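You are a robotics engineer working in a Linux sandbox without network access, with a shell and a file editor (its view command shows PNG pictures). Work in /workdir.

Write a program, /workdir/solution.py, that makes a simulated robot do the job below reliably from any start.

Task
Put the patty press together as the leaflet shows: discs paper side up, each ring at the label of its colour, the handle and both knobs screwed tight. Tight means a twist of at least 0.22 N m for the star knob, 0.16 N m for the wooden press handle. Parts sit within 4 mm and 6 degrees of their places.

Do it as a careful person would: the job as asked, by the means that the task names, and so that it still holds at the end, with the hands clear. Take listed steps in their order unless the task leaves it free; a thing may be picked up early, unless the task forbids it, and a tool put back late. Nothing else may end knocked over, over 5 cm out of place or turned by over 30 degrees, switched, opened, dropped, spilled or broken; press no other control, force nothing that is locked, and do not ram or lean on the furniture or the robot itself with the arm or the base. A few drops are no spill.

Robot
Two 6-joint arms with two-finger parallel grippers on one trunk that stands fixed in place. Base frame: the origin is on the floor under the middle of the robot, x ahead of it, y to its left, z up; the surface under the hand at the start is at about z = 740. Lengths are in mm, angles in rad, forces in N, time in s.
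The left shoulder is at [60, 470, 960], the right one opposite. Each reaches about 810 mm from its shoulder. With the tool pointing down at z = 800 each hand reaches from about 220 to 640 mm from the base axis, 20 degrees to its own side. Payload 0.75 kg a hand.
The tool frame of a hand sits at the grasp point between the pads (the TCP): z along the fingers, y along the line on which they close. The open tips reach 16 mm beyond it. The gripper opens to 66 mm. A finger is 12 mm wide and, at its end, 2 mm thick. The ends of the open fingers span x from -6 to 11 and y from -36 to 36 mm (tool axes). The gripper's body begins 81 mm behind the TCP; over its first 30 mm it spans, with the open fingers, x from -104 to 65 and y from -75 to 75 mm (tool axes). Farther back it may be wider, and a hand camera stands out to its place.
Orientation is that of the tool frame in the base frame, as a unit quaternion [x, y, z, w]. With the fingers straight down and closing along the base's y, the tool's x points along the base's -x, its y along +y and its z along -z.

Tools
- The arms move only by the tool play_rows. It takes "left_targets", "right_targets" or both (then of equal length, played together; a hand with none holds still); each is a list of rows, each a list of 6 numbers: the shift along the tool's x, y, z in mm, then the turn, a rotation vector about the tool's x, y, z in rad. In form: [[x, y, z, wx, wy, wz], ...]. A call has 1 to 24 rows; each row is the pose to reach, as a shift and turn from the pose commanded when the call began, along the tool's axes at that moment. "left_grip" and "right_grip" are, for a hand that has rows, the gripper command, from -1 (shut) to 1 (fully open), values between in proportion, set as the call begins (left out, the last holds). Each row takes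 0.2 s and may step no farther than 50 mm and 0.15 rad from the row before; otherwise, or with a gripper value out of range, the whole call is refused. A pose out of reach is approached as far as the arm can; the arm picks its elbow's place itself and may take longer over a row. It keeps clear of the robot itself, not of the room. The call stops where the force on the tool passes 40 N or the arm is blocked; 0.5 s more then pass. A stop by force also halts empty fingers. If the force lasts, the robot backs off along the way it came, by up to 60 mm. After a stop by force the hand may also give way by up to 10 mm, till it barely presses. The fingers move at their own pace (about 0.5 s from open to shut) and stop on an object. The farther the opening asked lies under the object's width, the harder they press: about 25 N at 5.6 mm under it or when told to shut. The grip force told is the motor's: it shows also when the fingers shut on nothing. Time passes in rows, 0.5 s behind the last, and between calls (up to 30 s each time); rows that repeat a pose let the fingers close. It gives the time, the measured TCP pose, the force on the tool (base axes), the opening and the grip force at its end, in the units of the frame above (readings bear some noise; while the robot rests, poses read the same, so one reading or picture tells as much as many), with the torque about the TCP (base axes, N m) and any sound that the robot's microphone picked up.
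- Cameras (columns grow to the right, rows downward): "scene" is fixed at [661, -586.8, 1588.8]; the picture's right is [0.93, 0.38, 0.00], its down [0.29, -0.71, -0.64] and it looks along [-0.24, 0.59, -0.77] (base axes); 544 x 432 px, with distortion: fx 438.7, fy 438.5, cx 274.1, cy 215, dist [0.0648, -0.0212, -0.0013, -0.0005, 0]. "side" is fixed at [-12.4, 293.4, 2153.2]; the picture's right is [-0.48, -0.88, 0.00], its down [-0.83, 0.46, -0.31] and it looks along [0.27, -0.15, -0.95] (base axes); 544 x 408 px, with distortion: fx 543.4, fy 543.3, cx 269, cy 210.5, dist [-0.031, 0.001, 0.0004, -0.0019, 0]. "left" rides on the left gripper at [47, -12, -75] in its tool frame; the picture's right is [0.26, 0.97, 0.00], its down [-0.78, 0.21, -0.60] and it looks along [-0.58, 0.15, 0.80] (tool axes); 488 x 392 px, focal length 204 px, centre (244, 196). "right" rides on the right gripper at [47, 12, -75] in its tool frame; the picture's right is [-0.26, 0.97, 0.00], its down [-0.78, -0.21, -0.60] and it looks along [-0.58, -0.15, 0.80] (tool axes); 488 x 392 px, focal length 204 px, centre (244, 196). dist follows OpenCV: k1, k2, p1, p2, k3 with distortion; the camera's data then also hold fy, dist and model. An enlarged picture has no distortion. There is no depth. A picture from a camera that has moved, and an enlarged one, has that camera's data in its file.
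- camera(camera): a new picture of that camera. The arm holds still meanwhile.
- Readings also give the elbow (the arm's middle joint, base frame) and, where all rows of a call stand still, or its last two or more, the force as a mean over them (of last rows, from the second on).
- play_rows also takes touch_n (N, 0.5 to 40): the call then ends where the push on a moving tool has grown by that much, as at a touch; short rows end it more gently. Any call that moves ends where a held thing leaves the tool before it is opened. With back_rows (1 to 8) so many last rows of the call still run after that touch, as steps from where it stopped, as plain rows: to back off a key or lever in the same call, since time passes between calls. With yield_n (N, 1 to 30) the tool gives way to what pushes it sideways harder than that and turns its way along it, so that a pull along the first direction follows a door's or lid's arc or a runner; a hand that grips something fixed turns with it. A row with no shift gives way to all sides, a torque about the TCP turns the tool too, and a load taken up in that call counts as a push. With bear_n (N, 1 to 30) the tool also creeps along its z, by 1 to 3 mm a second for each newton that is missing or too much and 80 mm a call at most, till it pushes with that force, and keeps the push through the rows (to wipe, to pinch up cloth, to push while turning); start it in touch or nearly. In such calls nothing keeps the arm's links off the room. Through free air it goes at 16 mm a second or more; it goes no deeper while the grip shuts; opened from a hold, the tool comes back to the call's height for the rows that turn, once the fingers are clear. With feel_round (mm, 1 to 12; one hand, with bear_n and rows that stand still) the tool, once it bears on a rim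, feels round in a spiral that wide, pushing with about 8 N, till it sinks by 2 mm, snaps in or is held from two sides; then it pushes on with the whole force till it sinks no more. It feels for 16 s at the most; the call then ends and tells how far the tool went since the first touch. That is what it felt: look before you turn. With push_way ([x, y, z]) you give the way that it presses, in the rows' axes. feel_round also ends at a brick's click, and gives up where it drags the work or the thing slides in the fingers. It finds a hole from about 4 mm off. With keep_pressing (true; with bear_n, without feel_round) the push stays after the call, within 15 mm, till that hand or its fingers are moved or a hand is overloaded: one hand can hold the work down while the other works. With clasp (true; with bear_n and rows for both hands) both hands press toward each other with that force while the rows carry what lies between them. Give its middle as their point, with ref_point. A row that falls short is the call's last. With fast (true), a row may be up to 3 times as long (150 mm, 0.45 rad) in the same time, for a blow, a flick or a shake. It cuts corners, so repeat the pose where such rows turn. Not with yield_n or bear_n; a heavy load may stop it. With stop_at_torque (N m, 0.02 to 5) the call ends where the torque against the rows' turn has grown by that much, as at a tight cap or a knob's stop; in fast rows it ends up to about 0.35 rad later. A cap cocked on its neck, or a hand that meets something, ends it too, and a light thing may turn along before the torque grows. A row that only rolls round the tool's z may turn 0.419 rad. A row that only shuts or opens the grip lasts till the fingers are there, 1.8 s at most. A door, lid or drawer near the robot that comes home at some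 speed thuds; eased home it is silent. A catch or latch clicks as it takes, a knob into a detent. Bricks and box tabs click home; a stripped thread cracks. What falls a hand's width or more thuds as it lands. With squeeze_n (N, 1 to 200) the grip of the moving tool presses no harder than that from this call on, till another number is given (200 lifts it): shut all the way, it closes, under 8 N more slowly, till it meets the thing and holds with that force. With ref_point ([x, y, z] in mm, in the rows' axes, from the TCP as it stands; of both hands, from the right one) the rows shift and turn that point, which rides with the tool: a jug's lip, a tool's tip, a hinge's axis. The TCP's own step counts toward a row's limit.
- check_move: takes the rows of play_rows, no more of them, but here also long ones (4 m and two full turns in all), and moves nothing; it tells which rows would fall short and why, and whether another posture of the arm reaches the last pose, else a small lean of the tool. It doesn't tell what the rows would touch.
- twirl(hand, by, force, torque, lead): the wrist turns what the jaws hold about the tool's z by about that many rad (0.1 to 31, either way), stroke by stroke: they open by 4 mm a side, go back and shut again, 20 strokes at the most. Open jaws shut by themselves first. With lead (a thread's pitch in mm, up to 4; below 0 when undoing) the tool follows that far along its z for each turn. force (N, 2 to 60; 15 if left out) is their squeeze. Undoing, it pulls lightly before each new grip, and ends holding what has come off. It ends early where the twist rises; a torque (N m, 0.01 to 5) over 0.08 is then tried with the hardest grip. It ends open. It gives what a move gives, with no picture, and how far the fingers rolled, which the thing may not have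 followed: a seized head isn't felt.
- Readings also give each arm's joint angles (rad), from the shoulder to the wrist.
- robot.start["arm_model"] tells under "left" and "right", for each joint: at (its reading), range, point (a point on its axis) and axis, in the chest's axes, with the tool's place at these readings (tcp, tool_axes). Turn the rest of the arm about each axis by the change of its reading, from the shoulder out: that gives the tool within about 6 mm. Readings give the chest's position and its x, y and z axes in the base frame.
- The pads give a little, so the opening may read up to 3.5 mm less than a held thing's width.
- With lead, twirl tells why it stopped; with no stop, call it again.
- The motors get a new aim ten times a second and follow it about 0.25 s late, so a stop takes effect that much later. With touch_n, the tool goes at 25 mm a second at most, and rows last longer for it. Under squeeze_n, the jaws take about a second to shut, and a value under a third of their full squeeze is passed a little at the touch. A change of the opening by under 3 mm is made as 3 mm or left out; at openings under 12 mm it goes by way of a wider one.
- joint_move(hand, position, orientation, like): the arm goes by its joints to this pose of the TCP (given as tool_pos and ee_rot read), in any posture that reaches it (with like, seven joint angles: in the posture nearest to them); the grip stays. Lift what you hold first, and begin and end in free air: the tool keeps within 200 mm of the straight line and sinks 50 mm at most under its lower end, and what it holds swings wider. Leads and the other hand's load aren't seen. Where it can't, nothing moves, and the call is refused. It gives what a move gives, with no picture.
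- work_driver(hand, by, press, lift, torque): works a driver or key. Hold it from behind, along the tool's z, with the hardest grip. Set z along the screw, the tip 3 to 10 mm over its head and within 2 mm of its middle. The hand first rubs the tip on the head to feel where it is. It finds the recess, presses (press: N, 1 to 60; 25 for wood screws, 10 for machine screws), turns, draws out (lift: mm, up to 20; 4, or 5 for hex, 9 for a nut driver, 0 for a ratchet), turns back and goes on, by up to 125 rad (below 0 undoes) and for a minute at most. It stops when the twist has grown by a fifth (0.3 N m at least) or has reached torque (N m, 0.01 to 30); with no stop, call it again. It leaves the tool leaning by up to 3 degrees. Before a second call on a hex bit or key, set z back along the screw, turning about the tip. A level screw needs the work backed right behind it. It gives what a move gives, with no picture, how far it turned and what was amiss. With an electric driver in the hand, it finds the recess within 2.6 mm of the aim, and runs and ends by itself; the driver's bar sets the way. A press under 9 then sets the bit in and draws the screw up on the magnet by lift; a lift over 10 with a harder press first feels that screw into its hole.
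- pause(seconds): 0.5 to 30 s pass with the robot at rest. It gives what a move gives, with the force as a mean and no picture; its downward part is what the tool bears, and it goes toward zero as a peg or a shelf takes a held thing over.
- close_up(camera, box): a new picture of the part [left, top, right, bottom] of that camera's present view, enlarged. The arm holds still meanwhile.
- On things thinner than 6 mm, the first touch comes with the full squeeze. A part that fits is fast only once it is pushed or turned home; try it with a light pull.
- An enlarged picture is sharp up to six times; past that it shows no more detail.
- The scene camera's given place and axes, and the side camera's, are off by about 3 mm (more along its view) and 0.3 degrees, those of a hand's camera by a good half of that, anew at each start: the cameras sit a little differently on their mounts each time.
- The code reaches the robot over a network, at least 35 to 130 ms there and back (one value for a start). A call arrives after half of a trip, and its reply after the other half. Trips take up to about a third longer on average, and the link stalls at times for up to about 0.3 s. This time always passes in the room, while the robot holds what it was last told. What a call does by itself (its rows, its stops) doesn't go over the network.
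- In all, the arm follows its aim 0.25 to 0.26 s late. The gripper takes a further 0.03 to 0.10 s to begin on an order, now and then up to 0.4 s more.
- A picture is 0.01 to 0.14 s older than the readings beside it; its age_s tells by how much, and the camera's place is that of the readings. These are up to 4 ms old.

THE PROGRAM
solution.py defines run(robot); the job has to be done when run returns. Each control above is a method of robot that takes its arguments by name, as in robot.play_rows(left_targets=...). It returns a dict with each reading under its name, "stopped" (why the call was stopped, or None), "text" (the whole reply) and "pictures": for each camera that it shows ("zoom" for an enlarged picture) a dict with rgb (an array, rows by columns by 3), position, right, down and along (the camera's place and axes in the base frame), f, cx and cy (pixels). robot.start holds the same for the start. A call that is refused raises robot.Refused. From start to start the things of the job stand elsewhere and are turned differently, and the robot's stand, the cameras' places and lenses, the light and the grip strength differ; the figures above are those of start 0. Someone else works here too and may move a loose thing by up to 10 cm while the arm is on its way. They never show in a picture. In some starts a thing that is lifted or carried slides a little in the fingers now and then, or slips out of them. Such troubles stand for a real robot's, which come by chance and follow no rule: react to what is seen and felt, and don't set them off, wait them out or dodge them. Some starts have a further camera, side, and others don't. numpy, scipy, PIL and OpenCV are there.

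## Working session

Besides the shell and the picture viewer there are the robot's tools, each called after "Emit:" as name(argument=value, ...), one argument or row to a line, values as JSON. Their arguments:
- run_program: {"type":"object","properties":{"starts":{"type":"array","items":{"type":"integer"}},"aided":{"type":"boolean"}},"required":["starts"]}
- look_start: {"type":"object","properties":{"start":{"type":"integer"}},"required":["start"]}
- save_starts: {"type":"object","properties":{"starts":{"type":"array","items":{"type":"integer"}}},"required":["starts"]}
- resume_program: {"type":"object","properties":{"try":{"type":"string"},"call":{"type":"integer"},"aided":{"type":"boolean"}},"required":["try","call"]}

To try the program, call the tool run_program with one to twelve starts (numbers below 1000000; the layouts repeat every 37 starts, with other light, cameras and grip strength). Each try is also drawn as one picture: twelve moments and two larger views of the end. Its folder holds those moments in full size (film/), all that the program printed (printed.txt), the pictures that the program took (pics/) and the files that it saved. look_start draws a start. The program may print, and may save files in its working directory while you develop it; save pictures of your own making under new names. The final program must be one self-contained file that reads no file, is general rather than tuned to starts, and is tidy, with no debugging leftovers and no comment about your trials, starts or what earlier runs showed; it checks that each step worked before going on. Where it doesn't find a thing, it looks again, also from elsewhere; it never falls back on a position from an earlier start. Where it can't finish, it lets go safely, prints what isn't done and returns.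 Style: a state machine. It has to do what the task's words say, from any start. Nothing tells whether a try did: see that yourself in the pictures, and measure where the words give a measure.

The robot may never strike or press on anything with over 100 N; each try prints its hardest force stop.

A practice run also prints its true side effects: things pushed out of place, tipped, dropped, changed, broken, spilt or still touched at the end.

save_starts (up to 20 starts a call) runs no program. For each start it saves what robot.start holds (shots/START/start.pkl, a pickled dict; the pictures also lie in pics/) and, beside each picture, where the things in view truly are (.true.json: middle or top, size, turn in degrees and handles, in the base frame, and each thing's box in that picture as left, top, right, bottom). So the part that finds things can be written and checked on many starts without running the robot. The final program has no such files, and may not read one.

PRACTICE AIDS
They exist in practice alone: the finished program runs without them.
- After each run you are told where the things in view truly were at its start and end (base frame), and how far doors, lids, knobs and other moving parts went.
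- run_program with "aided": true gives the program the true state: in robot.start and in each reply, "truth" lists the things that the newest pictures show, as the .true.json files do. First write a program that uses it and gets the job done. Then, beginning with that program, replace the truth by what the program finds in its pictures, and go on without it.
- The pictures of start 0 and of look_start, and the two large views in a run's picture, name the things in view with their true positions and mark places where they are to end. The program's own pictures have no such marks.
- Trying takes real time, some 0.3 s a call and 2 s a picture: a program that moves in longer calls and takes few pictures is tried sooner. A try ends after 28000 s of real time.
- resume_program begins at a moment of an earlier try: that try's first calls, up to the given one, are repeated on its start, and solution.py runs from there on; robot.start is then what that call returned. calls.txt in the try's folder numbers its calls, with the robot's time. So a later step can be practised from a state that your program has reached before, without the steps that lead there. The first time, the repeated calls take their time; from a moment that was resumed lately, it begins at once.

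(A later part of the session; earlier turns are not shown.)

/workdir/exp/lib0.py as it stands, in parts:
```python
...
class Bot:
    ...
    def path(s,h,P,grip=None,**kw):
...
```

Emit:
run_program(
  starts=[32,33,34,35,36,103,114,118,120,122,128,133],
  aided=false,
)

```text
start 32: the program ran to its end; ended at 2876 s after 2603 calls; force stops 0; side effects: none; picture: runs/034_start32/film.png
truly, at the start (base frame, mm): patty press base middle [524.0, -20.0, 797.0], turned -93.0 degrees; lifter disc middle [375.0, 219.0, 744.0], turned 93.0 degrees; red mould ring middle [475.0, 440.0, 753.0], turned 115.0 degrees; press follower middle [741.0, 298.0, 758.0], turned -166.0 degrees; lifter disc middle [404.0, 321.0, 744.0], turned -123.0 degrees; yellow mould ring middle [478.0, 208.0, 753.0], turned -83.0 degrees; press follower middle [582.0, 277.0, 758.0], turned -56.0 degrees; lifter disc middle [373.0, 454.0, 744.0], turned 94.0 degrees; green mould ring middle [491.0, 299.0, 753.0], turned -92.0 degrees; press follower middle [576.0, 397.0, 758.0], turned 139.0 degrees; press bar middle [374.0, -9.0, 752.0], turned -83.0 degrees; stop sleeve middle [574.0, -351.0, 763.0], turned -172.0 degrees; press spring middle [447.0, -255.0, 755.0], turned -74.0 degrees; stop sleeve middle [742.0, -340.0, 763.0], turned -10.0 degrees; press spring middle [620.0, -383.0, 755.0], turned 96.0 degrees; star knob middle [354.0, -332.0, 752.0], turned 46.0 degrees
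truly, at the end (base frame, mm): patty press base middle [524.0, -20.0, 797.0], turned -93.0 degrees; lifter disc middle [536.0, 57.0, 758.0], turned 3.0 degrees; red mould ring middle [535.0, 56.0, 767.0], turned -80.0 degrees; press follower middle [526.0, -98.0, 781.0], turned -167.0 degrees; lifter disc middle [531.0, -20.0, 758.0], turned 147.0 degrees; yellow mould ring middle [532.0, -21.0, 767.0], turned 174.0 degrees; press follower middle [533.0, -21.0, 781.0], turned 4.0 degrees; lifter disc middle [527.0, -99.0, 758.0], turned -11.0 degrees; green mould ring middle [526.0, -98.0, 767.0], turned -153.0 degrees; press follower middle [535.0, 56.0, 781.0], turned 79.0 degrees; press bar middle [531.0, -21.0, 812.0], turned -93.0 degrees; stop sleeve middle [539.0, 116.0, 777.0], turned -128.0 degrees; press spring middle [539.0, 116.0, 827.0], turned 1.0 degrees; stop sleeve middle [524.0, -157.0, 777.0], turned 51.0 degrees; press spring middle [524.0, -157.0, 827.0], turned 133.0 degrees; star knob middle [524.0, -158.0, 854.0], turned -33.0 degrees
The press is put together.

start 33: the program ran to its end; ended at 2960 s after 2693 calls; force stops 0; side effects: none; picture: runs/034_start33/film.png
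truly, at the start (base frame, mm): patty press base middle [537.0, 3.0, 797.0], turned -77.0 degrees; lifter disc middle [351.0, 211.0, 744.0], turned 11.0 degrees; red mould ring middle [529.0, 453.0, 753.0], turned 12.0 degrees; press follower middle [582.0, 282.0, 758.0], turned 106.0 degrees; lifter disc middle [375.0, 287.0, 744.0], turned 104.0 degrees; yellow mould ring middle [456.0, 230.0, 753.0], turned -92.0 degrees; press follower middle [711.0, 350.0, 758.0], turned 83.0 degrees; lifter disc middle [384.0, 407.0, 744.0], turned -25.0 degrees; green mould ring middle [477.0, 330.0, 753.0], turned 24.0 degrees; press follower middle [628.0, 389.0, 758.0], turned 119.0 degrees; press bar middle [394.0, 3.0, 752.0], turned -91.0 degrees; stop sleeve middle [667.0, -267.0, 763.0], turned -69.0 degrees; press spring middle [620.0, -283.0, 755.0], turned -80.0 degrees; stop sleeve middle [343.0, -208.0, 763.0], turned -157.0 degrees; press spring middle [345.0, -138.0, 755.0], turned -66.0 degrees; star knob middle [401.0, -194.0, 752.0], turned -123.0 degrees
truly, at the end (base frame, mm): patty press base middle [534.0, 4.0, 797.0], turned -77.0 degrees; lifter disc middle [523.0, 82.0, 758.0], turned -93.0 degrees; red mould ring middle [522.0, 83.0, 767.0], turned -91.0 degrees; press follower middle [521.0, 83.0, 781.0], turned -149.0 degrees; lifter disc middle [541.0, 6.0, 758.0], turned 168.0 degrees; yellow mould ring middle [540.0, 7.0, 767.0], turned -31.0 degrees; press follower middle [558.0, -70.0, 781.0], turned 54.0 degrees; lifter disc middle [559.0, -70.0, 758.0], turned -15.0 degrees; green mould ring middle [558.0, -70.0, 767.0], turned 25.0 degrees; press follower middle [540.0, 7.0, 781.0], turned 44.0 degrees; press bar middle [541.0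, 5.0, 812.0], turned -77.0 degrees; stop sleeve middle [573.0, -127.0, 777.0], turned -38.0 degrees; press spring middle [572.0, -127.0, 827.0], turned -93.0 degrees; stop sleeve middle [510.0, 140.0, 777.0], turned -124.0 degrees; press spring middle [509.0, 139.0, 827.0], turned -59.0 degrees; star knob middle [573.0, -128.0, 854.0], turned 165.0 degrees
set_down (disc at the green label): the spot for the disc isn't free
The press is put together.

start 34: the program ran to its end; ended at 2857 s after 2403 calls; force stops 0; side effects: none; picture: runs/034_start34/film.png
truly, at the start (base frame, mm): patty press base middle [532.0, 60.0, 797.0], turned -90.0 degrees; lifter disc middle [428.0, 251.0, 744.0], turned -47.0 degrees; red mould ring middle [538.0, 465.0, 753.0], turned -84.0 degrees; press follower middle [775.0, 391.0, 758.0], turned -171.0 degrees; lifter disc middle [451.0, 357.0, 744.0], turned 66.0 degrees; yellow mould ring middle [568.0, 274.0, 753.0], turned -86.0 degrees; press follower middle [671.0, 340.0, 758.0], turned -95.0 degrees; lifter disc middle [414.0, 443.0, 744.0], turned -106.0 degrees; green mould ring middle [592.0, 371.0, 753.0], turned -103.0 degrees; press follower middle [643.0, 455.0, 758.0], turned 68.0 degrees; press bar middle [447.0, 41.0, 752.0], turned -92.0 degrees; stop sleeve middle [387.0, -98.0, 763.0], turned 172.0 degrees; press spring middle [621.0, 170.0, 755.0], turned 48.0 degrees; stop sleeve middle [547.0, -144.0, 763.0], turned -173.0 degrees; press spring middle [592.0, -390.0, 755.0], turned 110.0 degrees; star knob middle [415.0, -199.0, 752.0], turned -83.0 degrees
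truly, at the end (base frame, mm): patty press base middle [532.0, 60.0, 797.0], turned -90.0 degrees; lifter disc middle [539.0, 60.0, 758.0], turned -3.0 degrees; red mould ring middle [541.0, 138.0, 767.0], turned 124.0 degrees; press follower middle [540.0, -18.0, 781.0], turned 174.0 degrees; lifter disc middle [540.0, 138.0, 758.0], turned 51.0 degrees; yellow mould ring middle [540.0, 60.0, 767.0], turned -71.0 degrees; press follower middle [539.0, 60.0, 781.0], turned -35.0 degrees; lifter disc middle [539.0, -17.0, 758.0], turned 90.0 degrees; green mould ring middle [539.0, -18.0, 767.0], turned -179.0 degrees; press follower middle [541.0, 137.0, 781.0], turned 68.0 degrees; press bar middle [539.0, 61.0, 812.0], turned -90.0 degrees; stop sleeve middle [539.0, 197.0, 777.0], turned 156.0 degrees; press spring middle [540.0, -77.0, 827.0], turned 111.0 degrees; stop sleeve middle [539.0, -77.0, 777.0], turned -143.0 degrees; press spring middle [541.0, 197.0, 827.0], turned 170.0 degrees; star knob middle [540.0, 197.0, 854.0], turned -17.0 degrees
grasp (disc at the red label): the spring isn't seen where it should be
grasp (red ring): the red ring isn't seen where it should be
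The press is put together.

start 35: the program ran to its end; ended at 3174 s after 2720 calls; force stops 0; side effects: none; picture: runs/034_start35/film.png
truly, at the start (base frame, mm): patty press base middle [534.0, -83.0, 797.0], turned -103.0 degrees; lifter disc middle [415.0, 155.0, 744.0], turned -159.0 degrees; red mould ring middle [546.0, 352.0, 753.0], turned -96.0 degrees; press follower middle [686.0, 235.0, 758.0], turned 131.0 degrees; lifter disc middle [394.0, 241.0, 744.0], turned -34.0 degrees; yellow mould ring middle [504.0, 184.0, 753.0], turned -82.0 degrees; press follower middle [586.0, 211.0, 758.0], turned 78.0 degrees; lifter disc middle [379.0, 355.0, 744.0], turned 12.0 degrees; green mould ring middle [495.0, 265.0, 753.0], turned -90.0 degrees; press follower middle [668.0, 318.0, 758.0], turned 169.0 degrees; press bar middle [390.0, -50.0, 752.0], turned -90.0 degrees; stop sleeve middle [659.0, -408.0, 763.0], turned -152.0 degrees; press spring middle [396.0, -419.0, 755.0], turned 81.0 degrees; stop sleeve middle [442.0, -351.0, 763.0], turned 102.0 degrees; press spring middle [583.0, -342.0, 755.0], turned 148.0 degrees; star knob middle [470.0, -296.0, 752.0], turned 39.0 degrees
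truly, at the end (base frame, mm): patty press base middle [533.0, -82.0, 797.0], turned -103.0 degrees; lifter disc middle [558.0, -8.0, 758.0], turned 159.0 degrees; red mould ring middle [557.0, -8.0, 767.0], turned -154.0 degrees; press follower middle [523.0, -160.0, 781.0], turned -24.0 degrees; lifter disc middle [542.0, -85.0, 758.0], turned -50.0 degrees; yellow mould ring middle [542.0, -84.0, 767.0], turned -52.0 degrees; press follower middle [557.0, -7.0, 781.0], turned 152.0 degrees; lifter disc middle [524.0, -161.0, 758.0], turned -151.0 degrees; green mould ring middle [524.0, -161.0, 767.0], turned -165.0 degrees; press follower middle [543.0, -84.0, 781.0], turned 155.0 degrees; press bar middle [541.0, -85.0, 812.0], turned -103.0 degrees; stop sleeve middle [511.0, -218.0, 777.0], turned -106.0 degrees; press spring middle [572.0, 49.0, 827.0], turned -10.0 degrees; stop sleeve middle [571.0, 50.0, 777.0], turned 178.0 degrees; press spring middle [511.0, -218.0, 827.0], turned -130.0 degrees; star knob middle [511.0, -218.0, 854.0], turned 45.0 degrees
The press is put together.

start 36: the program ran to its end; ended at 2506 s after 2151 calls; force stops 1, the hardest at 52 N; side effects: none; picture: runs/034_start36/film.png
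truly, at the start (base frame, mm): patty press base middle [473.0, -29.0, 797.0], turned -80.0 degrees; lifter disc middle [343.0, 224.0, 744.0], turned -12.0 degrees; red mould ring middle [410.0, 413.0, 753.0], turned -10.0 degrees; press follower middle [673.0, 386.0, 758.0], turned -35.0 degrees; lifter disc middle [328.0, 327.0, 744.0], turned -125.0 degrees; yellow mould ring middle [462.0, 214.0, 753.0], turned -63.0 degrees; press follower middle [537.0, 299.0, 758.0], turned -81.0 degrees; lifter disc middle [307.0, 412.0, 744.0], turned 110.0 degrees; green mould ring middle [428.0, 322.0, 753.0], turned -98.0 degrees; press follower middle [518.0, 430.0, 758.0], turned 132.0 degrees; press bar middle [363.0, -20.0, 752.0], turned -91.0 degrees; stop sleeve middle [587.0, -229.0, 763.0], turned 169.0 degrees; press spring middle [392.0, -346.0, 755.0], turned -170.0 degrees; stop sleeve middle [276.0, -292.0, 763.0], turned -115.0 degrees; press spring middle [354.0, -286.0, 755.0], turned -149.0 degrees; star knob middle [334.0, -213.0, 752.0], turned 99.0 degrees
truly, at the end (base frame, mm): patty press base middle [470.0, -27.0, 797.0], turned -79.0 degrees; lifter disc middle [462.0, 51.0, 758.0], turned -87.0 degrees; red mould ring middle [462.0, 51.0, 767.0], turned 81.0 degrees; press follower middle [492.0, -101.0, 781.0], turned -3.0 degrees; lifter disc middle [478.0, -25.0, 758.0], turned 117.0 degrees; yellow mould ring middle [478.0, -25.0, 767.0], turned -32.0 degrees; press follower middle [478.0, -26.0, 781.0], turned -4.0 degrees; lifter disc middle [493.0, -102.0, 758.0], turned 82.0 degrees; green mould ring middle [493.0, -102.0, 767.0], turned 174.0 degrees; press follower middle [462.0, 52.0, 781.0], turned -63.0 degrees; press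 bar middle [479.0, -26.0, 812.0], turned -78.0 degrees; stop sleeve middle [505.0, -160.0, 777.0], turned 171.0 degrees; press spring middle [506.0, -161.0, 827.0], turned -125.0 degrees; stop sleeve middle [451.0, 109.0, 777.0], turned -21.0 degrees; press spring middle [451.0, 108.0, 827.0], turned -133.0 degrees; star knob middle [451.0, 109.0, 854.0], turned 123.0 degrees
insert (bar): the hand is held up
The press is put together.

start 103: the program ran to its end; ended at 2649 s after 2318 calls; force stops 0; side effects: none; picture: runs/034_start103/film.png
truly, at the start (base frame, mm): patty press base middle [503.0, -79.0, 797.0], turned -80.0 degrees; lifter disc middle [386.0, 184.0, 744.0], turned -19.0 degrees; red mould ring middle [605.0, 282.0, 753.0], turned 92.0 degrees; press follower middle [679.0, 265.0, 758.0], turned 86.0 degrees; lifter disc middle [373.0, 270.0, 744.0], turned 109.0 degrees; yellow mould ring middle [529.0, 154.0, 753.0], turned -61.0 degrees; press follower middle [434.0, 353.0, 758.0], turned -112.0 degrees; lifter disc middle [345.0, 355.0, 744.0], turned -148.0 degrees; green mould ring middle [477.0, 249.0, 753.0], turned -81.0 degrees; press follower middle [759.0, 249.0, 758.0], turned 162.0 degrees; press bar middle [367.0, -37.0, 752.0], turned -97.0 degrees; stop sleeve middle [450.0, -442.0, 763.0], turned -49.0 degrees; press spring middle [642.0, -316.0, 755.0], turned 143.0 degrees; stop sleeve middle [458.0, -288.0, 763.0], turned -59.0 degrees; press spring middle [654.0, -406.0, 755.0], turned -38.0 degrees; star knob middle [395.0, -313.0, 752.0], turned -79.0 degrees
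truly, at the end (base frame, mm): patty press base middle [502.0, -79.0, 797.0], turned -80.0 degrees; lifter disc middle [496.0, 0.0, 758.0], turned -21.0 degrees; red mould ring middle [495.0, 0.0, 767.0], turned 63.0 degrees; press follower middle [509.0, -76.0, 781.0], turned 96.0 degrees; lifter disc middle [509.0, -78.0, 758.0], turned -12.0 degrees; yellow mould ring middle [508.0, -77.0, 767.0], turned -106.0 degrees; press follower middle [495.0, 0.0, 781.0], turned 83.0 degrees; lifter disc middle [522.0, -155.0, 758.0], turned 89.0 degrees; green mould ring middle [522.0, -155.0, 767.0], turned 112.0 degrees; press follower middle [522.0, -155.0, 781.0], turned -63.0 degrees; press bar middle [509.0, -78.0, 812.0], turned -80.0 degrees; stop sleeve middle [532.0, -213.0, 777.0], turned 10.0 degrees; press spring middle [487.0, 57.0, 827.0], turned 149.0 degrees; stop sleeve middle [486.0, 57.0, 777.0], turned -104.0 degrees; press spring middle [532.0, -214.0, 827.0], turned -24.0 degrees; star knob middle [533.0, -213.0, 854.0], turned -90.0 degrees
grasp (disc at the green label): the disc isn't seen where it should be
carry (follower at the yellow label): stopped in row 6 (left hand): the held thing left the tool; the commanded pose is now the measured one
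The press is put together.

start 114: the program ran to its end; ended at 2930 s after 2576 calls; force stops 0; side effects: none; picture: runs/034_start114/film.png
truly, at the start (base frame, mm): patty press base middle [550.0, 35.0, 797.0], turned -98.0 degrees; lifter disc middle [450.0, 282.0, 744.0], turned -86.0 degrees; red mould ring middle [620.0, 463.0, 753.0], turned 90.0 degrees; press follower middle [785.0, 324.0, 758.0], turned -176.0 degrees; lifter disc middle [427.0, 373.0, 744.0], turned -95.0 degrees; yellow mould ring middle [569.0, 267.0, 753.0], turned -68.0 degrees; press follower middle [633.0, 378.0, 758.0], turned 45.0 degrees; lifter disc middle [427.0, 458.0, 744.0], turned 66.0 degrees; green mould ring middle [541.0, 364.0, 753.0], turned -115.0 degrees; press follower middle [720.0, 415.0, 758.0], turned -35.0 degrees; press bar middle [440.0, 50.0, 752.0], turned -90.0 degrees; stop sleeve middle [560.0, -276.0, 763.0], turned 68.0 degrees; press spring middle [387.0, -112.0, 755.0], turned -100.0 degrees; stop sleeve middle [614.0, -249.0, 763.0], turned -176.0 degrees; press spring middle [669.0, -255.0, 755.0], turned -149.0 degrees; star knob middle [436.0, -156.0, 752.0], turned -99.0 degrees
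truly, at the end (base frame, mm): patty press base middle [544.0, 37.0, 797.0], turned -96.0 degrees; lifter disc middle [552.0, 37.0, 758.0], turned -38.0 degrees; red mould ring middle [562.0, 114.0, 767.0], turned 137.0 degrees; press follower middle [545.0, -41.0, 781.0], turned 145.0 degrees; lifter disc middle [544.0, -41.0, 758.0], turned 118.0 degrees; yellow mould ring middle [552.0, 37.0, 767.0], turned -66.0 degrees; press follower middle [562.0, 114.0, 781.0], turned 137.0 degrees; lifter disc middle [561.0, 114.0, 758.0], turned -126.0 degrees; green mould ring middle [545.0, -41.0, 767.0], turned -88.0 degrees; press follower middle [553.0, 37.0, 781.0], turned -18.0 degrees; press bar middle [552.0, 37.0, 812.0], turned -96.0 degrees; stop sleeve middle [566.0, 173.0, 777.0], turned 117.0 degrees; press spring middle [568.0, 172.0, 827.0], turned -65.0 degrees; stop sleeve middle [538.0, -100.0, 777.0], turned -131.0 degrees; press spring middle [539.0, -99.0, 827.0], turned -130.0 degrees; star knob middle [567.0, 173.0, 854.0], turned -96.0 degrees
grasp (spring on the red side's post): the spring isn't seen where it should be
screw (knob on the red side's post): the knob isn't seen where it should be
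The press is put together.

start 118: the program ran to its end; ended at 2365 s after 2066 calls; force stops 0; side effects: none; picture: runs/034_start118/film.png
truly, at the start (base frame, mm): patty press base middle [445.0, -11.0, 797.0], turned -90.0 degrees; lifter disc middle [373.0, 199.0, 744.0], turned 79.0 degrees; red mould ring middle [531.0, 353.0, 753.0], turned -113.0 degrees; press follower middle [538.0, 237.0, 758.0], turned -81.0 degrees; lifter disc middle [322.0, 296.0, 744.0], turned -169.0 degrees; yellow mould ring middle [451.0, 221.0, 753.0], turned -100.0 degrees; press follower middle [679.0, 302.0, 758.0], turned 154.0 degrees; lifter disc middle [365.0, 381.0, 744.0], turned 117.0 degrees; green mould ring middle [445.0, 322.0, 753.0], turned -87.0 degrees; press follower middle [708.0, 397.0, 758.0], turned 140.0 degrees; press bar middle [300.0, 32.0, 752.0], turned -94.0 degrees; stop sleeve middle [559.0, 57.0, 763.0], turned -105.0 degrees; press spring middle [421.0, -332.0, 755.0], turned -106.0 degrees; stop sleeve middle [291.0, -319.0, 763.0], turned -177.0 degrees; press spring middle [542.0, -393.0, 755.0], turned 163.0 degrees; star knob middle [365.0, -265.0, 752.0], turned -77.0 degrees
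truly, at the end (base frame, mm): patty press base middle [444.0, -10.0, 797.0], turned -89.0 degrees; lifter disc middle [450.0, 68.0, 758.0], turned 109.0 degrees; red mould ring middle [451.0, 68.0, 767.0], turned -23.0 degrees; press follower middle [451.0, 68.0, 781.0], turned -21.0 degrees; lifter disc middle [451.0, -10.0, 758.0], turned 102.0 degrees; yellow mould ring middle [451.0, -10.0, 767.0], turned -100.0 degrees; press follower middle [453.0, -86.0, 781.0], turned 154.0 degrees; lifter disc middle [453.0, -88.0, 758.0], turned 175.0 degrees; green mould ring middle [453.0, -87.0, 767.0], turned 35.0 degrees; press follower middle [451.0, -11.0, 781.0], turned 140.0 degrees; press bar middle [451.0, -11.0, 812.0], turned -89.0 degrees; stop sleeve middle [451.0, 127.0, 777.0], turned -133.0 degrees; press spring middle [451.0, 126.0, 827.0], turned -90.0 degrees; stop sleeve middle [453.0, -147.0, 777.0], turned -130.0 degrees; press spring middle [454.0, -147.0, 827.0], turned -107.0 degrees; star knob middle [453.0, -147.0, 854.0], turned -74.0 degrees
grasp (knob on the green side's post): the knob isn't seen where it should be
The press is put together.

start 120: the program ran to its end; ended at 2752 s after 2487 calls; force stops 0; side effects: none; picture: runs/034_start120/film.png
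truly, at the start (base frame, mm): patty press base middle [516.0, -134.0, 797.0], turned -91.0 degrees; lifter disc middle [413.0, 67.0, 744.0], turned 7.0 degrees; red mould ring middle [624.0, 238.0, 753.0], turned -88.0 degrees; press follower middle [338.0, 312.0, 758.0], turned 7.0 degrees; lifter disc middle [367.0, 153.0, 744.0], turned 115.0 degrees; yellow mould ring middle [502.0, 96.0, 753.0], turned 71.0 degrees; press follower middle [616.0, 123.0, 758.0], turned 79.0 degrees; lifter disc middle [469.0, 303.0, 744.0], turned -109.0 degrees; green mould ring middle [507.0, 180.0, 753.0], turned -91.0 degrees; press follower middle [723.0, 264.0, 758.0], turned -21.0 degrees; press bar middle [379.0, -145.0, 752.0], turned 79.0 degrees; stop sleeve middle [493.0, -476.0, 763.0], turned 156.0 degrees; press spring middle [585.0, -411.0, 755.0], turned -47.0 degrees; stop sleeve middle [538.0, -383.0, 763.0], turned -93.0 degrees; press spring middle [676.0, -517.0, 755.0], turned 124.0 degrees; star knob middle [365.0, -344.0, 752.0], turned -127.0 degrees
truly, at the end (base frame, mm): patty press base middle [515.0, -134.0, 797.0], turned -91.0 degrees; lifter disc middle [524.0, -56.0, 758.0], turned -8.0 degrees; red mould ring middle [523.0, -56.0, 767.0], turned -134.0 degrees; press follower middle [523.0, -55.0, 781.0], turned -68.0 degrees; lifter disc middle [524.0, -134.0, 758.0], turned 55.0 degrees; yellow mould ring middle [524.0, -133.0, 767.0], turned 102.0 degrees; press follower middle [524.0, -133.0, 781.0], turned 4.0 degrees; lifter disc middle [522.0, -212.0, 758.0], turned 71.0 degrees; green mould ring middle [521.0, -212.0, 767.0], turned -166.0 degrees; press follower middle [521.0, -212.0, 781.0], turned -127.0 degrees; press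 bar middle [523.0, -134.0, 812.0], turned 89.0 degrees; stop sleeve middle [521.0, -271.0, 777.0], turned -143.0 degrees; press spring middle [520.0, -270.0, 827.0], turned 72.0 degrees; stop sleeve middle [526.0, 3.0, 777.0], turned -137.0 degrees; press spring middle [526.0, 4.0, 827.0], turned 141.0 degrees; star knob middle [526.0, 3.0, 854.0], turned -22.0 degrees
The press is put together.

start 122: the program ran to its end; ended at 2528 s after 2076 calls; force stops 0; side effects: none; picture: runs/034_start122/film.png
truly, at the start (base frame, mm): patty press base middle [475.0, -57.0, 797.0], turned -88.0 degrees; lifter disc middle [345.0, 162.0, 744.0], turned -90.0 degrees; red mould ring middle [437.0, 354.0, 753.0], turned 16.0 degrees; press follower middle [531.0, 221.0, 758.0], turned 9.0 degrees; lifter disc middle [371.0, 233.0, 744.0], turned 178.0 degrees; yellow mould ring middle [438.0, 155.0, 753.0], turned -92.0 degrees; press follower middle [670.0, 212.0, 758.0], turned -24.0 degrees; lifter disc middle [265.0, 254.0, 744.0], turned 159.0 degrees; green mould ring middle [448.0, 253.0, 753.0], turned -81.0 degrees; press follower middle [522.0, 349.0, 758.0], turned 171.0 degrees; press bar middle [342.0, -76.0, 752.0], turned -103.0 degrees; stop sleeve middle [645.0, -426.0, 763.0], turned -151.0 degrees; press spring middle [555.0, -155.0, 755.0], turned -2.0 degrees; stop sleeve middle [598.0, -330.0, 763.0], turned 120.0 degrees; press spring middle [412.0, -468.0, 755.0], turned 137.0 degrees; star knob middle [423.0, -309.0, 752.0], turned 18.0 degrees
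truly, at the end (base frame, mm): patty press base middle [473.0, -55.0, 797.0], turned -87.0 degrees; lifter disc middle [477.0, 24.0, 758.0], turned -74.0 degrees; red mould ring middle [477.0, 24.0, 767.0], turned -133.0 degrees; press follower middle [481.0, -54.0, 781.0], turned 85.0 degrees; lifter disc middle [481.0, -54.0, 758.0], turned 73.0 degrees; yellow mould ring middle [481.0, -54.0, 767.0], turned -47.0 degrees; press follower middle [485.0, -133.0, 781.0], turned 128.0 degrees; lifter disc middle [485.0, -132.0, 758.0], turned 114.0 degrees; green mould ring middle [485.0, -133.0, 767.0], turned 175.0 degrees; press follower middle [477.0, 23.0, 781.0], turned -53.0 degrees; press bar middle [481.0, -55.0, 812.0], turned -87.0 degrees; stop sleeve middle [473.0, 83.0, 777.0], turned -135.0 degrees; press spring middle [488.0, -190.0, 827.0], turned -78.0 degrees; stop sleeve middle [488.0, -191.0, 777.0], turned 107.0 degrees; press spring middle [474.0, 82.0, 827.0], turned 18.0 degrees; star knob middle [473.0, 83.0, 854.0], turned 70.0 degrees
The press is put together.

start 128: the program ran to its end; ended at 2626 s after 2326 calls; force stops 0; side effects: none; picture: runs/034_start128/film.png
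truly, at the start (base frame, mm): patty press base middle [502.0, -7.0, 797.0], turned -99.0 degrees; lifter disc middle [368.0, 188.0, 744.0], turned -89.0 degrees; red mould ring middle [432.0, 396.0, 753.0], turned 103.0 degrees; press follower middle [557.0, 318.0, 758.0], turned -62.0 degrees; lifter disc middle [301.0, 288.0, 744.0], turned -175.0 degrees; yellow mould ring middle [490.0, 227.0, 753.0], turned -82.0 degrees; press follower middle [282.0, 200.0, 758.0], turned 5.0 degrees; lifter disc middle [326.0, 439.0, 744.0], turned -138.0 degrees; green mould ring middle [476.0, 307.0, 753.0], turned -91.0 degrees; press follower middle [389.0, 300.0, 758.0], turned -94.0 degrees; press bar middle [381.0, -55.0, 752.0], turned 96.0 degrees; stop sleeve middle [326.0, -376.0, 763.0], turned -13.0 degrees; press spring middle [469.0, -334.0, 755.0], turned -172.0 degrees; stop sleeve middle [389.0, -386.0, 763.0], turned 120.0 degrees; press spring middle [314.0, -40.0, 755.0], turned 66.0 degrees; star knob middle [310.0, -284.0, 752.0], turned -63.0 degrees
truly, at the end (base frame, mm): patty press base middle [500.0, -7.0, 797.0], turned -100.0 degrees; lifter disc middle [521.0, 69.0, 758.0], turned 135.0 degrees; red mould ring middle [521.0, 68.0, 767.0], turned -107.0 degrees; press follower middle [493.0, -84.0, 781.0], turned -17.0 degrees; lifter disc middle [494.0, -85.0, 758.0], turned -131.0 degrees; yellow mould ring middle [506.0, -9.0, 767.0], turned -68.0 degrees; press follower middle [522.0, 68.0, 781.0], turned -134.0 degrees; lifter disc middle [507.0, -9.0, 758.0], turned 70.0 degrees; green mould ring middle [494.0, -84.0, 767.0], turned 102.0 degrees; press follower middle [506.0, -9.0, 781.0], turned 100.0 degrees; press bar middle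 [507.0, -9.0, 812.0], turned 80.0 degrees; stop sleeve middle [483.0, -144.0, 777.0], turned 17.0 degrees; press spring middle [483.0, -143.0, 827.0], turned 157.0 degrees; stop sleeve middle [531.0, 127.0, 777.0], turned -165.0 degrees; press spring middle [531.0, 126.0, 827.0], turned 81.0 degrees; star knob middle [531.0, 126.0, 854.0], turned -56.0 degrees
carry (bar): stopped in row 4 (left hand): the held thing left the tool; the commanded pose is now the measured one
The press is put together.

start 133: the program ran to its end; ended at 2414 s after 2047 calls; force stops 0; side effects: none; picture: runs/034_start133/film.png
truly, at the start (base frame, mm): patty press base middle [492.0, -10.0, 797.0], turned -82.0 degrees; lifter disc middle [288.0, 289.0, 744.0], turned -87.0 degrees; red mould ring middle [436.0, 428.0, 753.0], turned -82.0 degrees; press follower middle [520.0, 208.0, 758.0], turned 176.0 degrees; lifter disc middle [367.0, 297.0, 744.0], turned -96.0 degrees; yellow mould ring middle [429.0, 215.0, 753.0], turned -108.0 degrees; press follower middle [623.0, 328.0, 758.0], turned 165.0 degrees; lifter disc middle [356.0, 393.0, 744.0], turned -172.0 degrees; green mould ring middle [445.0, 315.0, 753.0], turned -90.0 degrees; press follower middle [527.0, 352.0, 758.0], turned 150.0 degrees; press bar middle [331.0, -22.0, 752.0], turned 72.0 degrees; stop sleeve middle [291.0, -235.0, 763.0], turned -140.0 degrees; press spring middle [670.0, -367.0, 755.0], turned -130.0 degrees; stop sleeve middle [558.0, -227.0, 763.0], turned 60.0 degrees; press spring middle [476.0, -425.0, 755.0], turned -112.0 degrees; star knob middle [360.0, -233.0, 752.0], turned -153.0 degrees
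truly, at the end (base frame, mm): patty press base middle [491.0, -11.0, 797.0], turned -82.0 degrees; lifter disc middle [499.0, -10.0, 758.0], turned 123.0 degrees; red mould ring middle [487.0, 68.0, 767.0], turned 127.0 degrees; press follower middle [499.0, -12.0, 781.0], turned -125.0 degrees; lifter disc middle [509.0, -87.0, 758.0], turned 114.0 degrees; yellow mould ring middle [499.0, -11.0, 767.0], turned -18.0 degrees; press follower middle [509.0, -88.0, 781.0], turned 135.0 degrees; lifter disc middle [488.0, 67.0, 758.0], turned 22.0 degrees; green mould ring middle [509.0, -88.0, 767.0], turned 151.0 degrees; press follower middle [486.0, 68.0, 781.0], turned -61.0 degrees; press bar middle [499.0, -10.0, 812.0], turned 98.0 degrees; stop sleeve middle [480.0, 126.0, 777.0], turned -111.0 degrees; press spring middle [519.0, -145.0, 827.0], turned -99.0 degrees; stop sleeve middle [519.0, -145.0, 777.0], turned 76.0 degrees; press spring middle [480.0, 125.0, 827.0], turned -51.0 degrees; star knob middle [479.0, 126.0, 854.0], turned -88.0 degrees
grasp (disc at the yellow label): the disc isn't seen where it should be
The press is put together.
```

```bash
cd /workdir; ls runs/034_start32 runs/034_start32/film; cat exp/tight.py; tail -5 runs/034_start32/calls.txt | cut -c1-400
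```

```text
runs/034_start32:
calls.txt
film
film.png
pics
printed.txt
solution.py

runs/034_start32/film:
00_0s.png
01_70s.png
02_154s.png
03_297s.png
04_573s.png
05_783s.png
06_962s.png
07_1315s.png
08_1794s.png
09_2207s.png
10_2578s.png
11_2876s.png
from lg import *
import re,glob,os
for run in [os.path.basename(r) for a in sys.argv[1:] for r in sorted(glob.glob('runs/'+a+'*'))]:
    L=Log(run).d; notes=open('runs/%s/notes.txt'%run).read()
    stops={int(a):b for a,b in re.findall(r'STOP (\d+) (.*)',notes)}
    links={k:Linkage(L['start'],k) for k in('left','right')}
    M=[m for m in L['moves'] if m['by']=='follow' and m['by2']=='circle' and m['width']<45 and m['tag'].startswith('screw')]
    groups=[]
    for m in M:
        if not groups or m['n']-groups[-1][-1]['n']>40: groups.append([])
        groups[-1].append(m)
    print(run)
    for g in groups:
        out=[]
        for m in g[-4:]:
            l=links[m['side']]; a,b=l.forward(m['q0']),l.forward(m['q'])
            out.append('%4d° %5.2f%s'%(-np.degrees(change(a,b)[5]),m['M'][2],'S' if any(k in stops for k in(m['n']+1,m['n']+2)) else ' '))
        print('   ',g[0]['tag'][6:12],'%2d strokes, running %.2f |'%(len(g),np.median([m['M'][2] for m in g[:-3]] or [0])),' |'.join(out))
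2599 2869.5 s joint_move
2600 2869.6 s camera
2601 2869.8 s close_up
2602 2874.8 s play_rows
2603 2875.6 s joint_move
```

View /workdir/runs/034_start36/film.png

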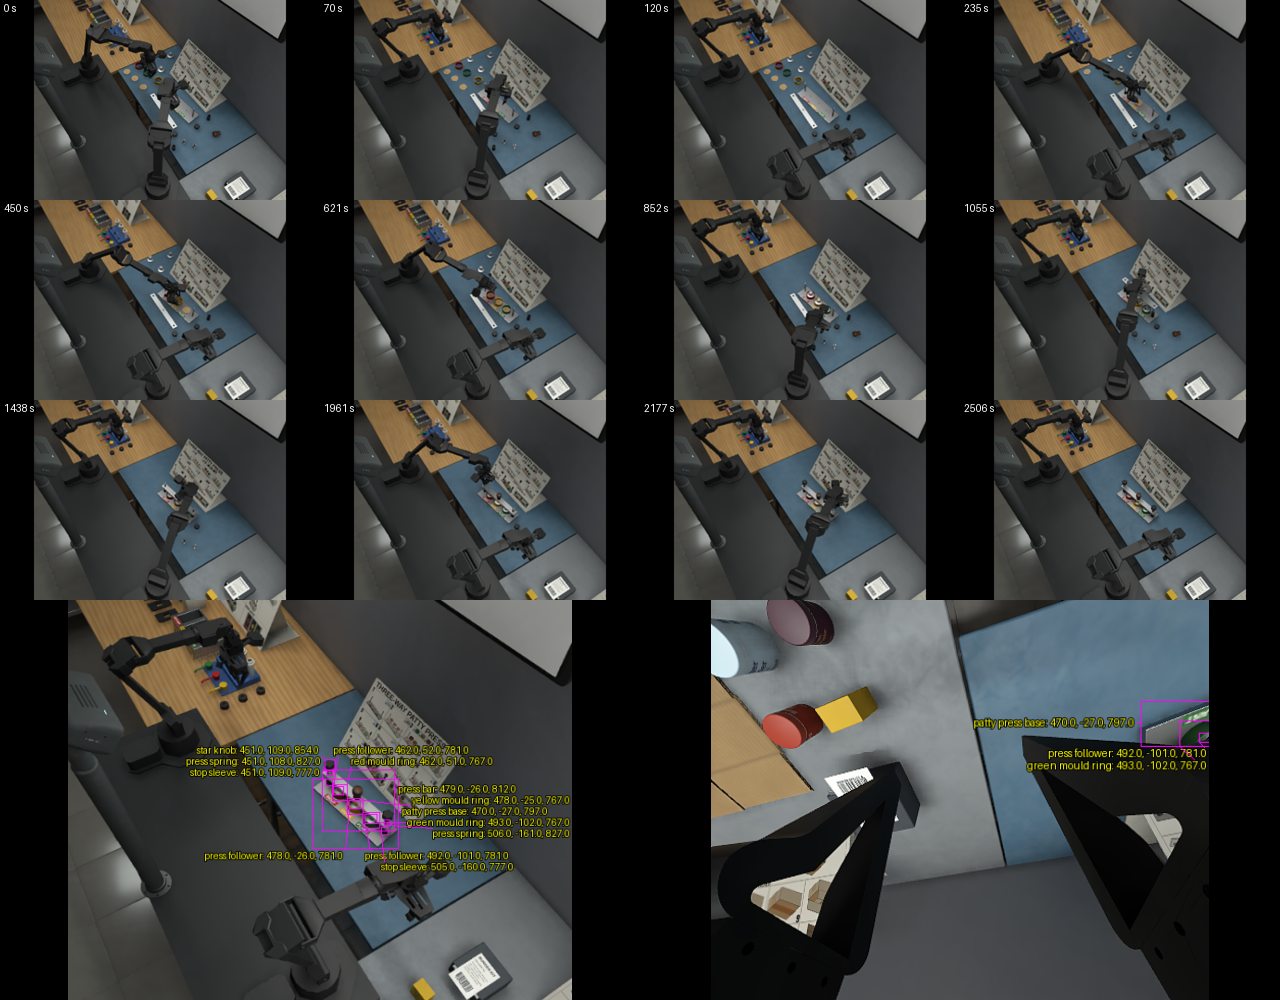

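```bash
cd /workdir && ls runs/034_start36/pics | tail -8; cat runs/034_start36/printed.txt; cat > exp/ends.py <<'E'
import sys,glob,cv2,numpy as np,os
ims=[]
for r in sorted(glob.glob('runs/'+sys.argv[1]+'_*'),key=lambda r:int(r.split('start')[1])):
    fs=sorted([f for f in glob.glob(r+'/pics/*') if not f.endswith('.json') and 'zoom' not in f],key=lambda f:int(os.path.basename(f).split('_')[0]))
    im=cv2.imread(fs[-1]); im=cv2.resize(im,(440,354)); cv2.putText(im,r[5:],(5,18),0,.6,(0,255,255),2); ims.append(im)
while len(ims)%4: ims.append(ims[0]*0)
cv2.imwrite('tmp/m.png',np.vstack([np.hstack(ims[i:i+4]) for i in range(0,len(ims),4)]))
E
python3 exp/ends.py 034
```

```text
976_right.json
976_right.png
982_zoom.json
982_zoom.png
996_zoom.json
996_zoom.png
999_zoom.json
999_zoom.png
insert (bar): the hand is held up
The press is put together.
```

View /workdir/tmp/m.png

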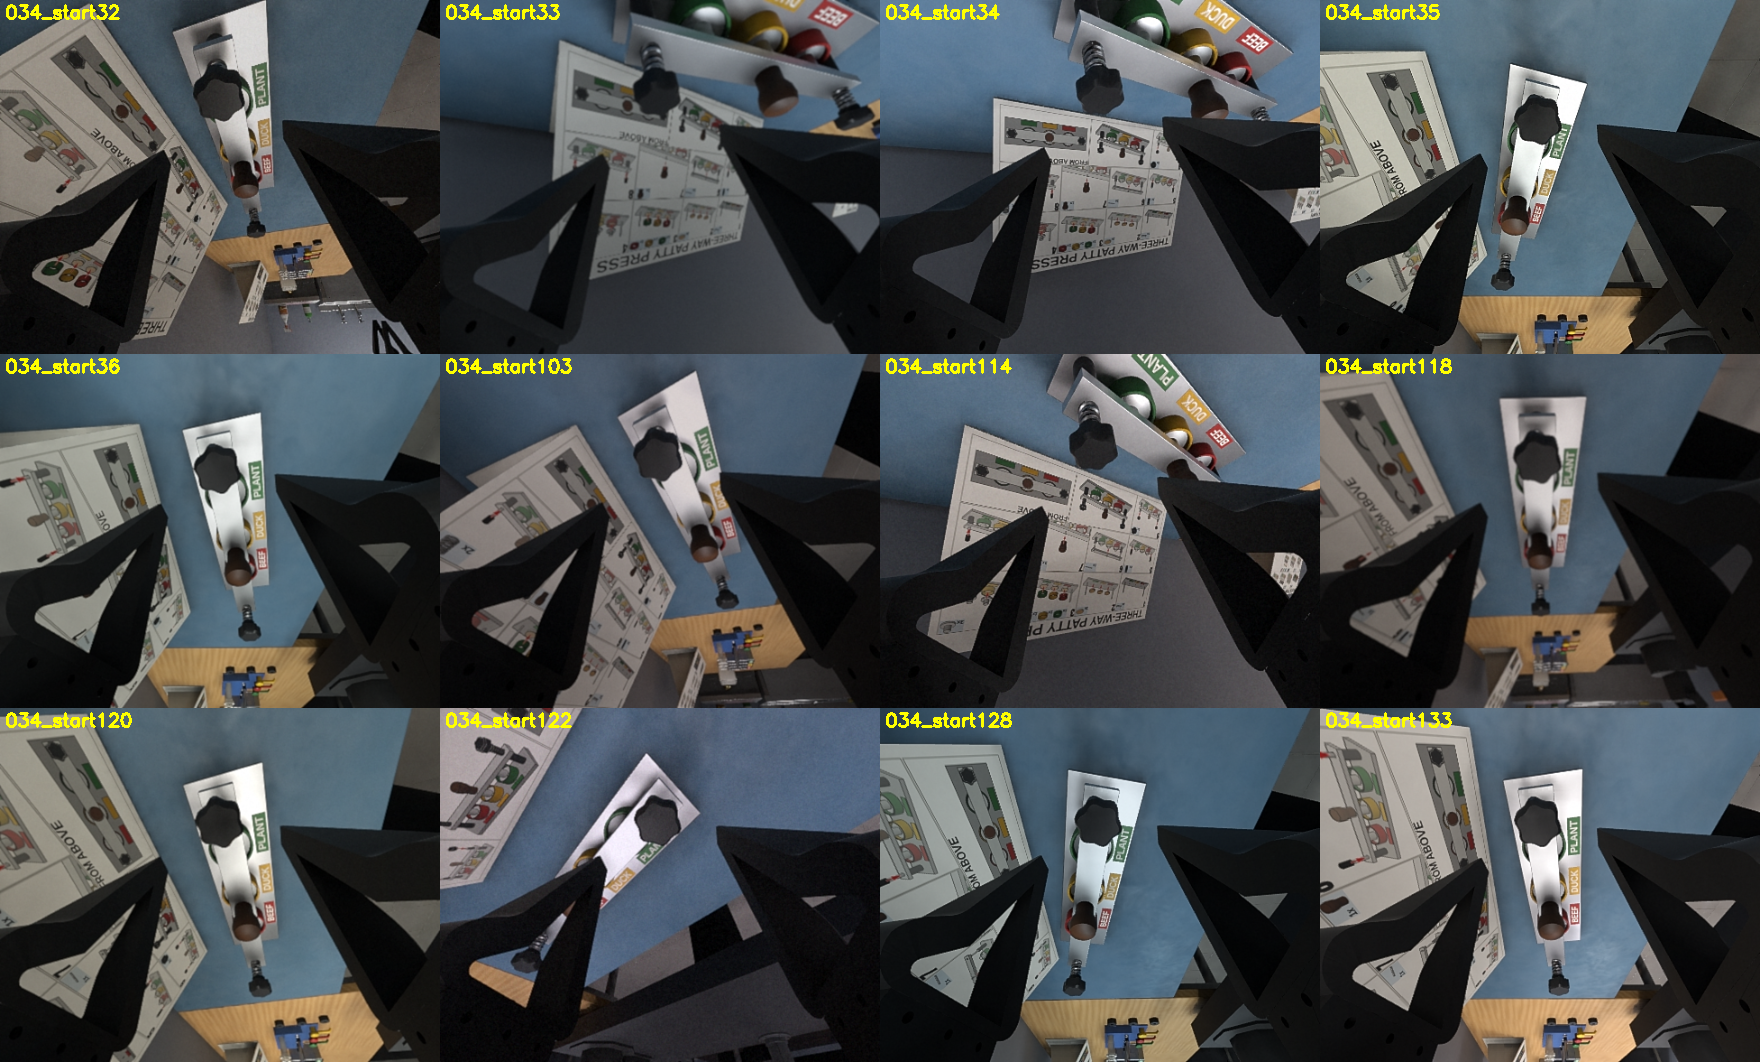

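```bash
cd /workdir && grep -vE " s (joint_move|camera|close_up|play_rows)$" runs/034_start36/calls.txt | head; sed -n 1,3p runs/034_start36/calls.txt; cat > exp/ends2.py <<'E'
import sys,glob,cv2,numpy as np,os
ims=[]
for r in sorted(glob.glob('runs/'+sys.argv[1]+'_*'),key=lambda r:int(r.split('start')[1])):
    im=cv2.imread(sorted(glob.glob(r+'/film/*'))[-1]); h,w=im.shape[:2]
    im=cv2.resize(im[int(h*.25):int(h*.75),int(w*.35):int(w*.85)],(440,350),interpolation=cv2.INTER_CUBIC); cv2.putText(im,r[5:],(5,18),0,.6,(0,255,255),2); ims.append(im)
while len(ims)%4: ims.append(ims[0]*0)
cv2.imwrite('tmp/m.png',np.vstack([np.hstack(ims[i:i+4]) for i in range(0,len(ims),4)]))
E
python3 exp/ends2.py 034; ls runs/034_start36/pics | grep png | sort -n | tr '\n' ' '
```

```text
1 0.8 s joint_move
2 1.6 s joint_move
3 5.9 s play_rows
000_left.png 000_right.png 000_scene.png 000_side.png 015_zoom.png 016_right.png 021_right.png 025_right.png 030_right.png 039_zoom.png 040_left.png 045_left.png 049_left.png 054_left.png 063_right.png 064_zoom.png 065_zoom.png 066_zoom.png 067_zoom.png 068_zoom.png 069_zoom.png 074_right.png 075_zoom.png 080_right.png 081_zoom.png 086_right.png 095_left.png 096_zoom.png 097_zoom.png 098_zoom.png 099_zoom.png 100_zoom.png 105_left.png 106_zoom.png 107_zoom.png 112_left.png 113_zoom.png 114_zoom.png 119_left.png 130_left.png 137_zoom.png 148_zoom.png 154_zoom.png 155_left.png 162_zoom.png 163_left.png 184_left.png 185_zoom.png 192_left.png 200_zoom.png 211_zoom.png 217_zoom.png 218_left.png 225_zoom.png 226_left.png 254_left.png 255_zoom.png 262_left.png 268_zoom.png 280_zoom.png 283_zoom.png 284_left.png 292_zoom.png 319_right.png 325_zoom.png 337_zoom.png 340_zoom.png 341_right.png 347_zoom.png 348_right.png 366_right.png 367_zoom.png 376_left.png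 381_zoom.png 395_zoom.png 400_zoom.png 401_left.png 407_zoom.png 408_left.png 427_left.png 428_zoom.png 433_left.png 440_zoom.png 454_zoom.png 458_zoom.png 459_left.png 466_zoom.png 467_left.png 491_left.png 492_zoom.png 498_left.png 503_zoom.png 516_zoom.png 519_zoom.png 520_left.png 528_zoom.png 553_right.png 558_zoom.png 571_zoom.png 575_zoom.png 576_right.png 582_zoom.png 583_right.png 601_right.png 602_zoom.png 610_left.png 616_zoom.png 630_zoom.png 635_zoom.png 636_left.png 643_zoom.png 644_left.png 664_left.png 665_zoom.png 672_left.png 677_zoom.png 694_zoom.png 700_zoom.png 701_left.png 708_zoom.png 709_left.png 729_left.png 730_zoom.png 737_left.png 743_zoom.png 757_zoom.png 761_zoom.png 762_left.png 769_zoom.png 799_right.png 805_zoom.png 818_zoom.png 821_zoom.png 822_right.png 828_zoom.png 829_right.png 849_right.png 850_zoom.png 856_right.png 861_zoom.png 875_zoom.png 878_zoom.png 879_right.png 886_zoom.png 911_left.png 916_zoom.png 930_zoom.png 933_zoom.png 934_left.png 939_zoom.png 940_left.png 968_left.png 969_zoom.png 976_right.png 982_zoom.png 996_zoom.png 999_zoom.png 1000_right.png 1006_zoom.png 1007_right.png 1035_right.png 1036_zoom.png 1041_right.png 1047_zoom.png 1059_zoom.png 1062_zoom.png 1063_right.png 1070_zoom.png 1071_right.png 1102_zoom.png 1103_right.png 1110_zoom.png 1131_right.png 1138_zoom.png 1149_zoom.png 1152_zoom.png 1153_right.png 1158_zoom.png 1159_right.png 1188_right.png 1189_zoom.png 1194_right.png 1201_zoom.png 1218_zoom.png 1223_zoom.png 1224_right.png 1228_zoom.png 1229_right.png 1251_right.png 1252_zoom.png 1266_right.png 1267_zoom.png 1280_right.png 1281_zoom.png 1293_right.png 1294_zoom.png 1307_right.png 1308_zoom.png 1320_right.png 1321_zoom.png 1334_right.png 1335_zoom.png 1348_right.png 1349_zoom.png 1363_right.png 1364_zoom.png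 1376_right.png 1377_zoom.png 1390_right.png 1391_zoom.png 1403_right.png 1404_zoom.png 1417_right.png 1418_zoom.png 1430_right.png 1431_zoom.png 1443_right.png 1444_zoom.png 1467_right.png 1468_zoom.png 1472_right.png 1477_zoom.png 1490_zoom.png 1493_zoom.png 1494_right.png 1500_zoom.png 1524_left.png 1529_zoom.png 1550_zoom.png 1553_zoom.png 1554_left.png 1559_zoom.png 1560_left.png 1584_left.png 1585_zoom.png 1592_right.png 1597_zoom.png 1610_zoom.png 1613_zoom.png 1614_right.png 1620_zoom.png 1621_right.png 1644_right.png 1645_zoom.png 1649_right.png 1654_zoom.png 1667_zoom.png 1670_zoom.png 1671_right.png 1678_zoom.png 1699_left.png 1705_zoom.png 1720_zoom.png 1723_zoom.png 1724_left.png 1729_zoom.png 1730_left.png 1752_left.png 1753_zoom.png 1774_left.png 1775_zoom.png 1787_left.png 1788_zoom.png 1801_left.png 1802_zoom.png 1815_left.png 1816_zoom.png 1829_left.png 1830_zoom.png 1844_left.png 1845_zoom.png 1858_left.png 1859_zoom.png 1871_left.png 1872_zoom.png 1883_left.png 1884_zoom.png 1893_left.png 1894_zoom.png 1903_left.png 1904_zoom.png 1914_left.png 1915_zoom.png 1926_left.png 1927_zoom.png 1938_left.png 1939_zoom.png 1950_left.png 1951_zoom.png 1969_left.png 1970_zoom.png 1977_right.png 1982_zoom.png 1995_zoom.png 1998_zoom.png 1999_right.png 2004_zoom.png 2005_right.png 2031_right.png 2032_zoom.png 2048_right.png 2049_zoom.png 2062_right.png 2063_zoom.png 2076_right.png 2077_zoom.png 2092_right.png 2093_zoom.png 2107_right.png 2108_zoom.png 2122_right.png 2123_zoom.png 2137_right.png 2138_zoom.png 2152_right.png 2153_zoom.png 2166_right.png 2167_zoom.png 2178_right.png 2179_zoom.png 2190_right.png 2191_zoom.png 2204_right.png 2205_zoom.png 2223_right.png 2224_zoom.png 
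```

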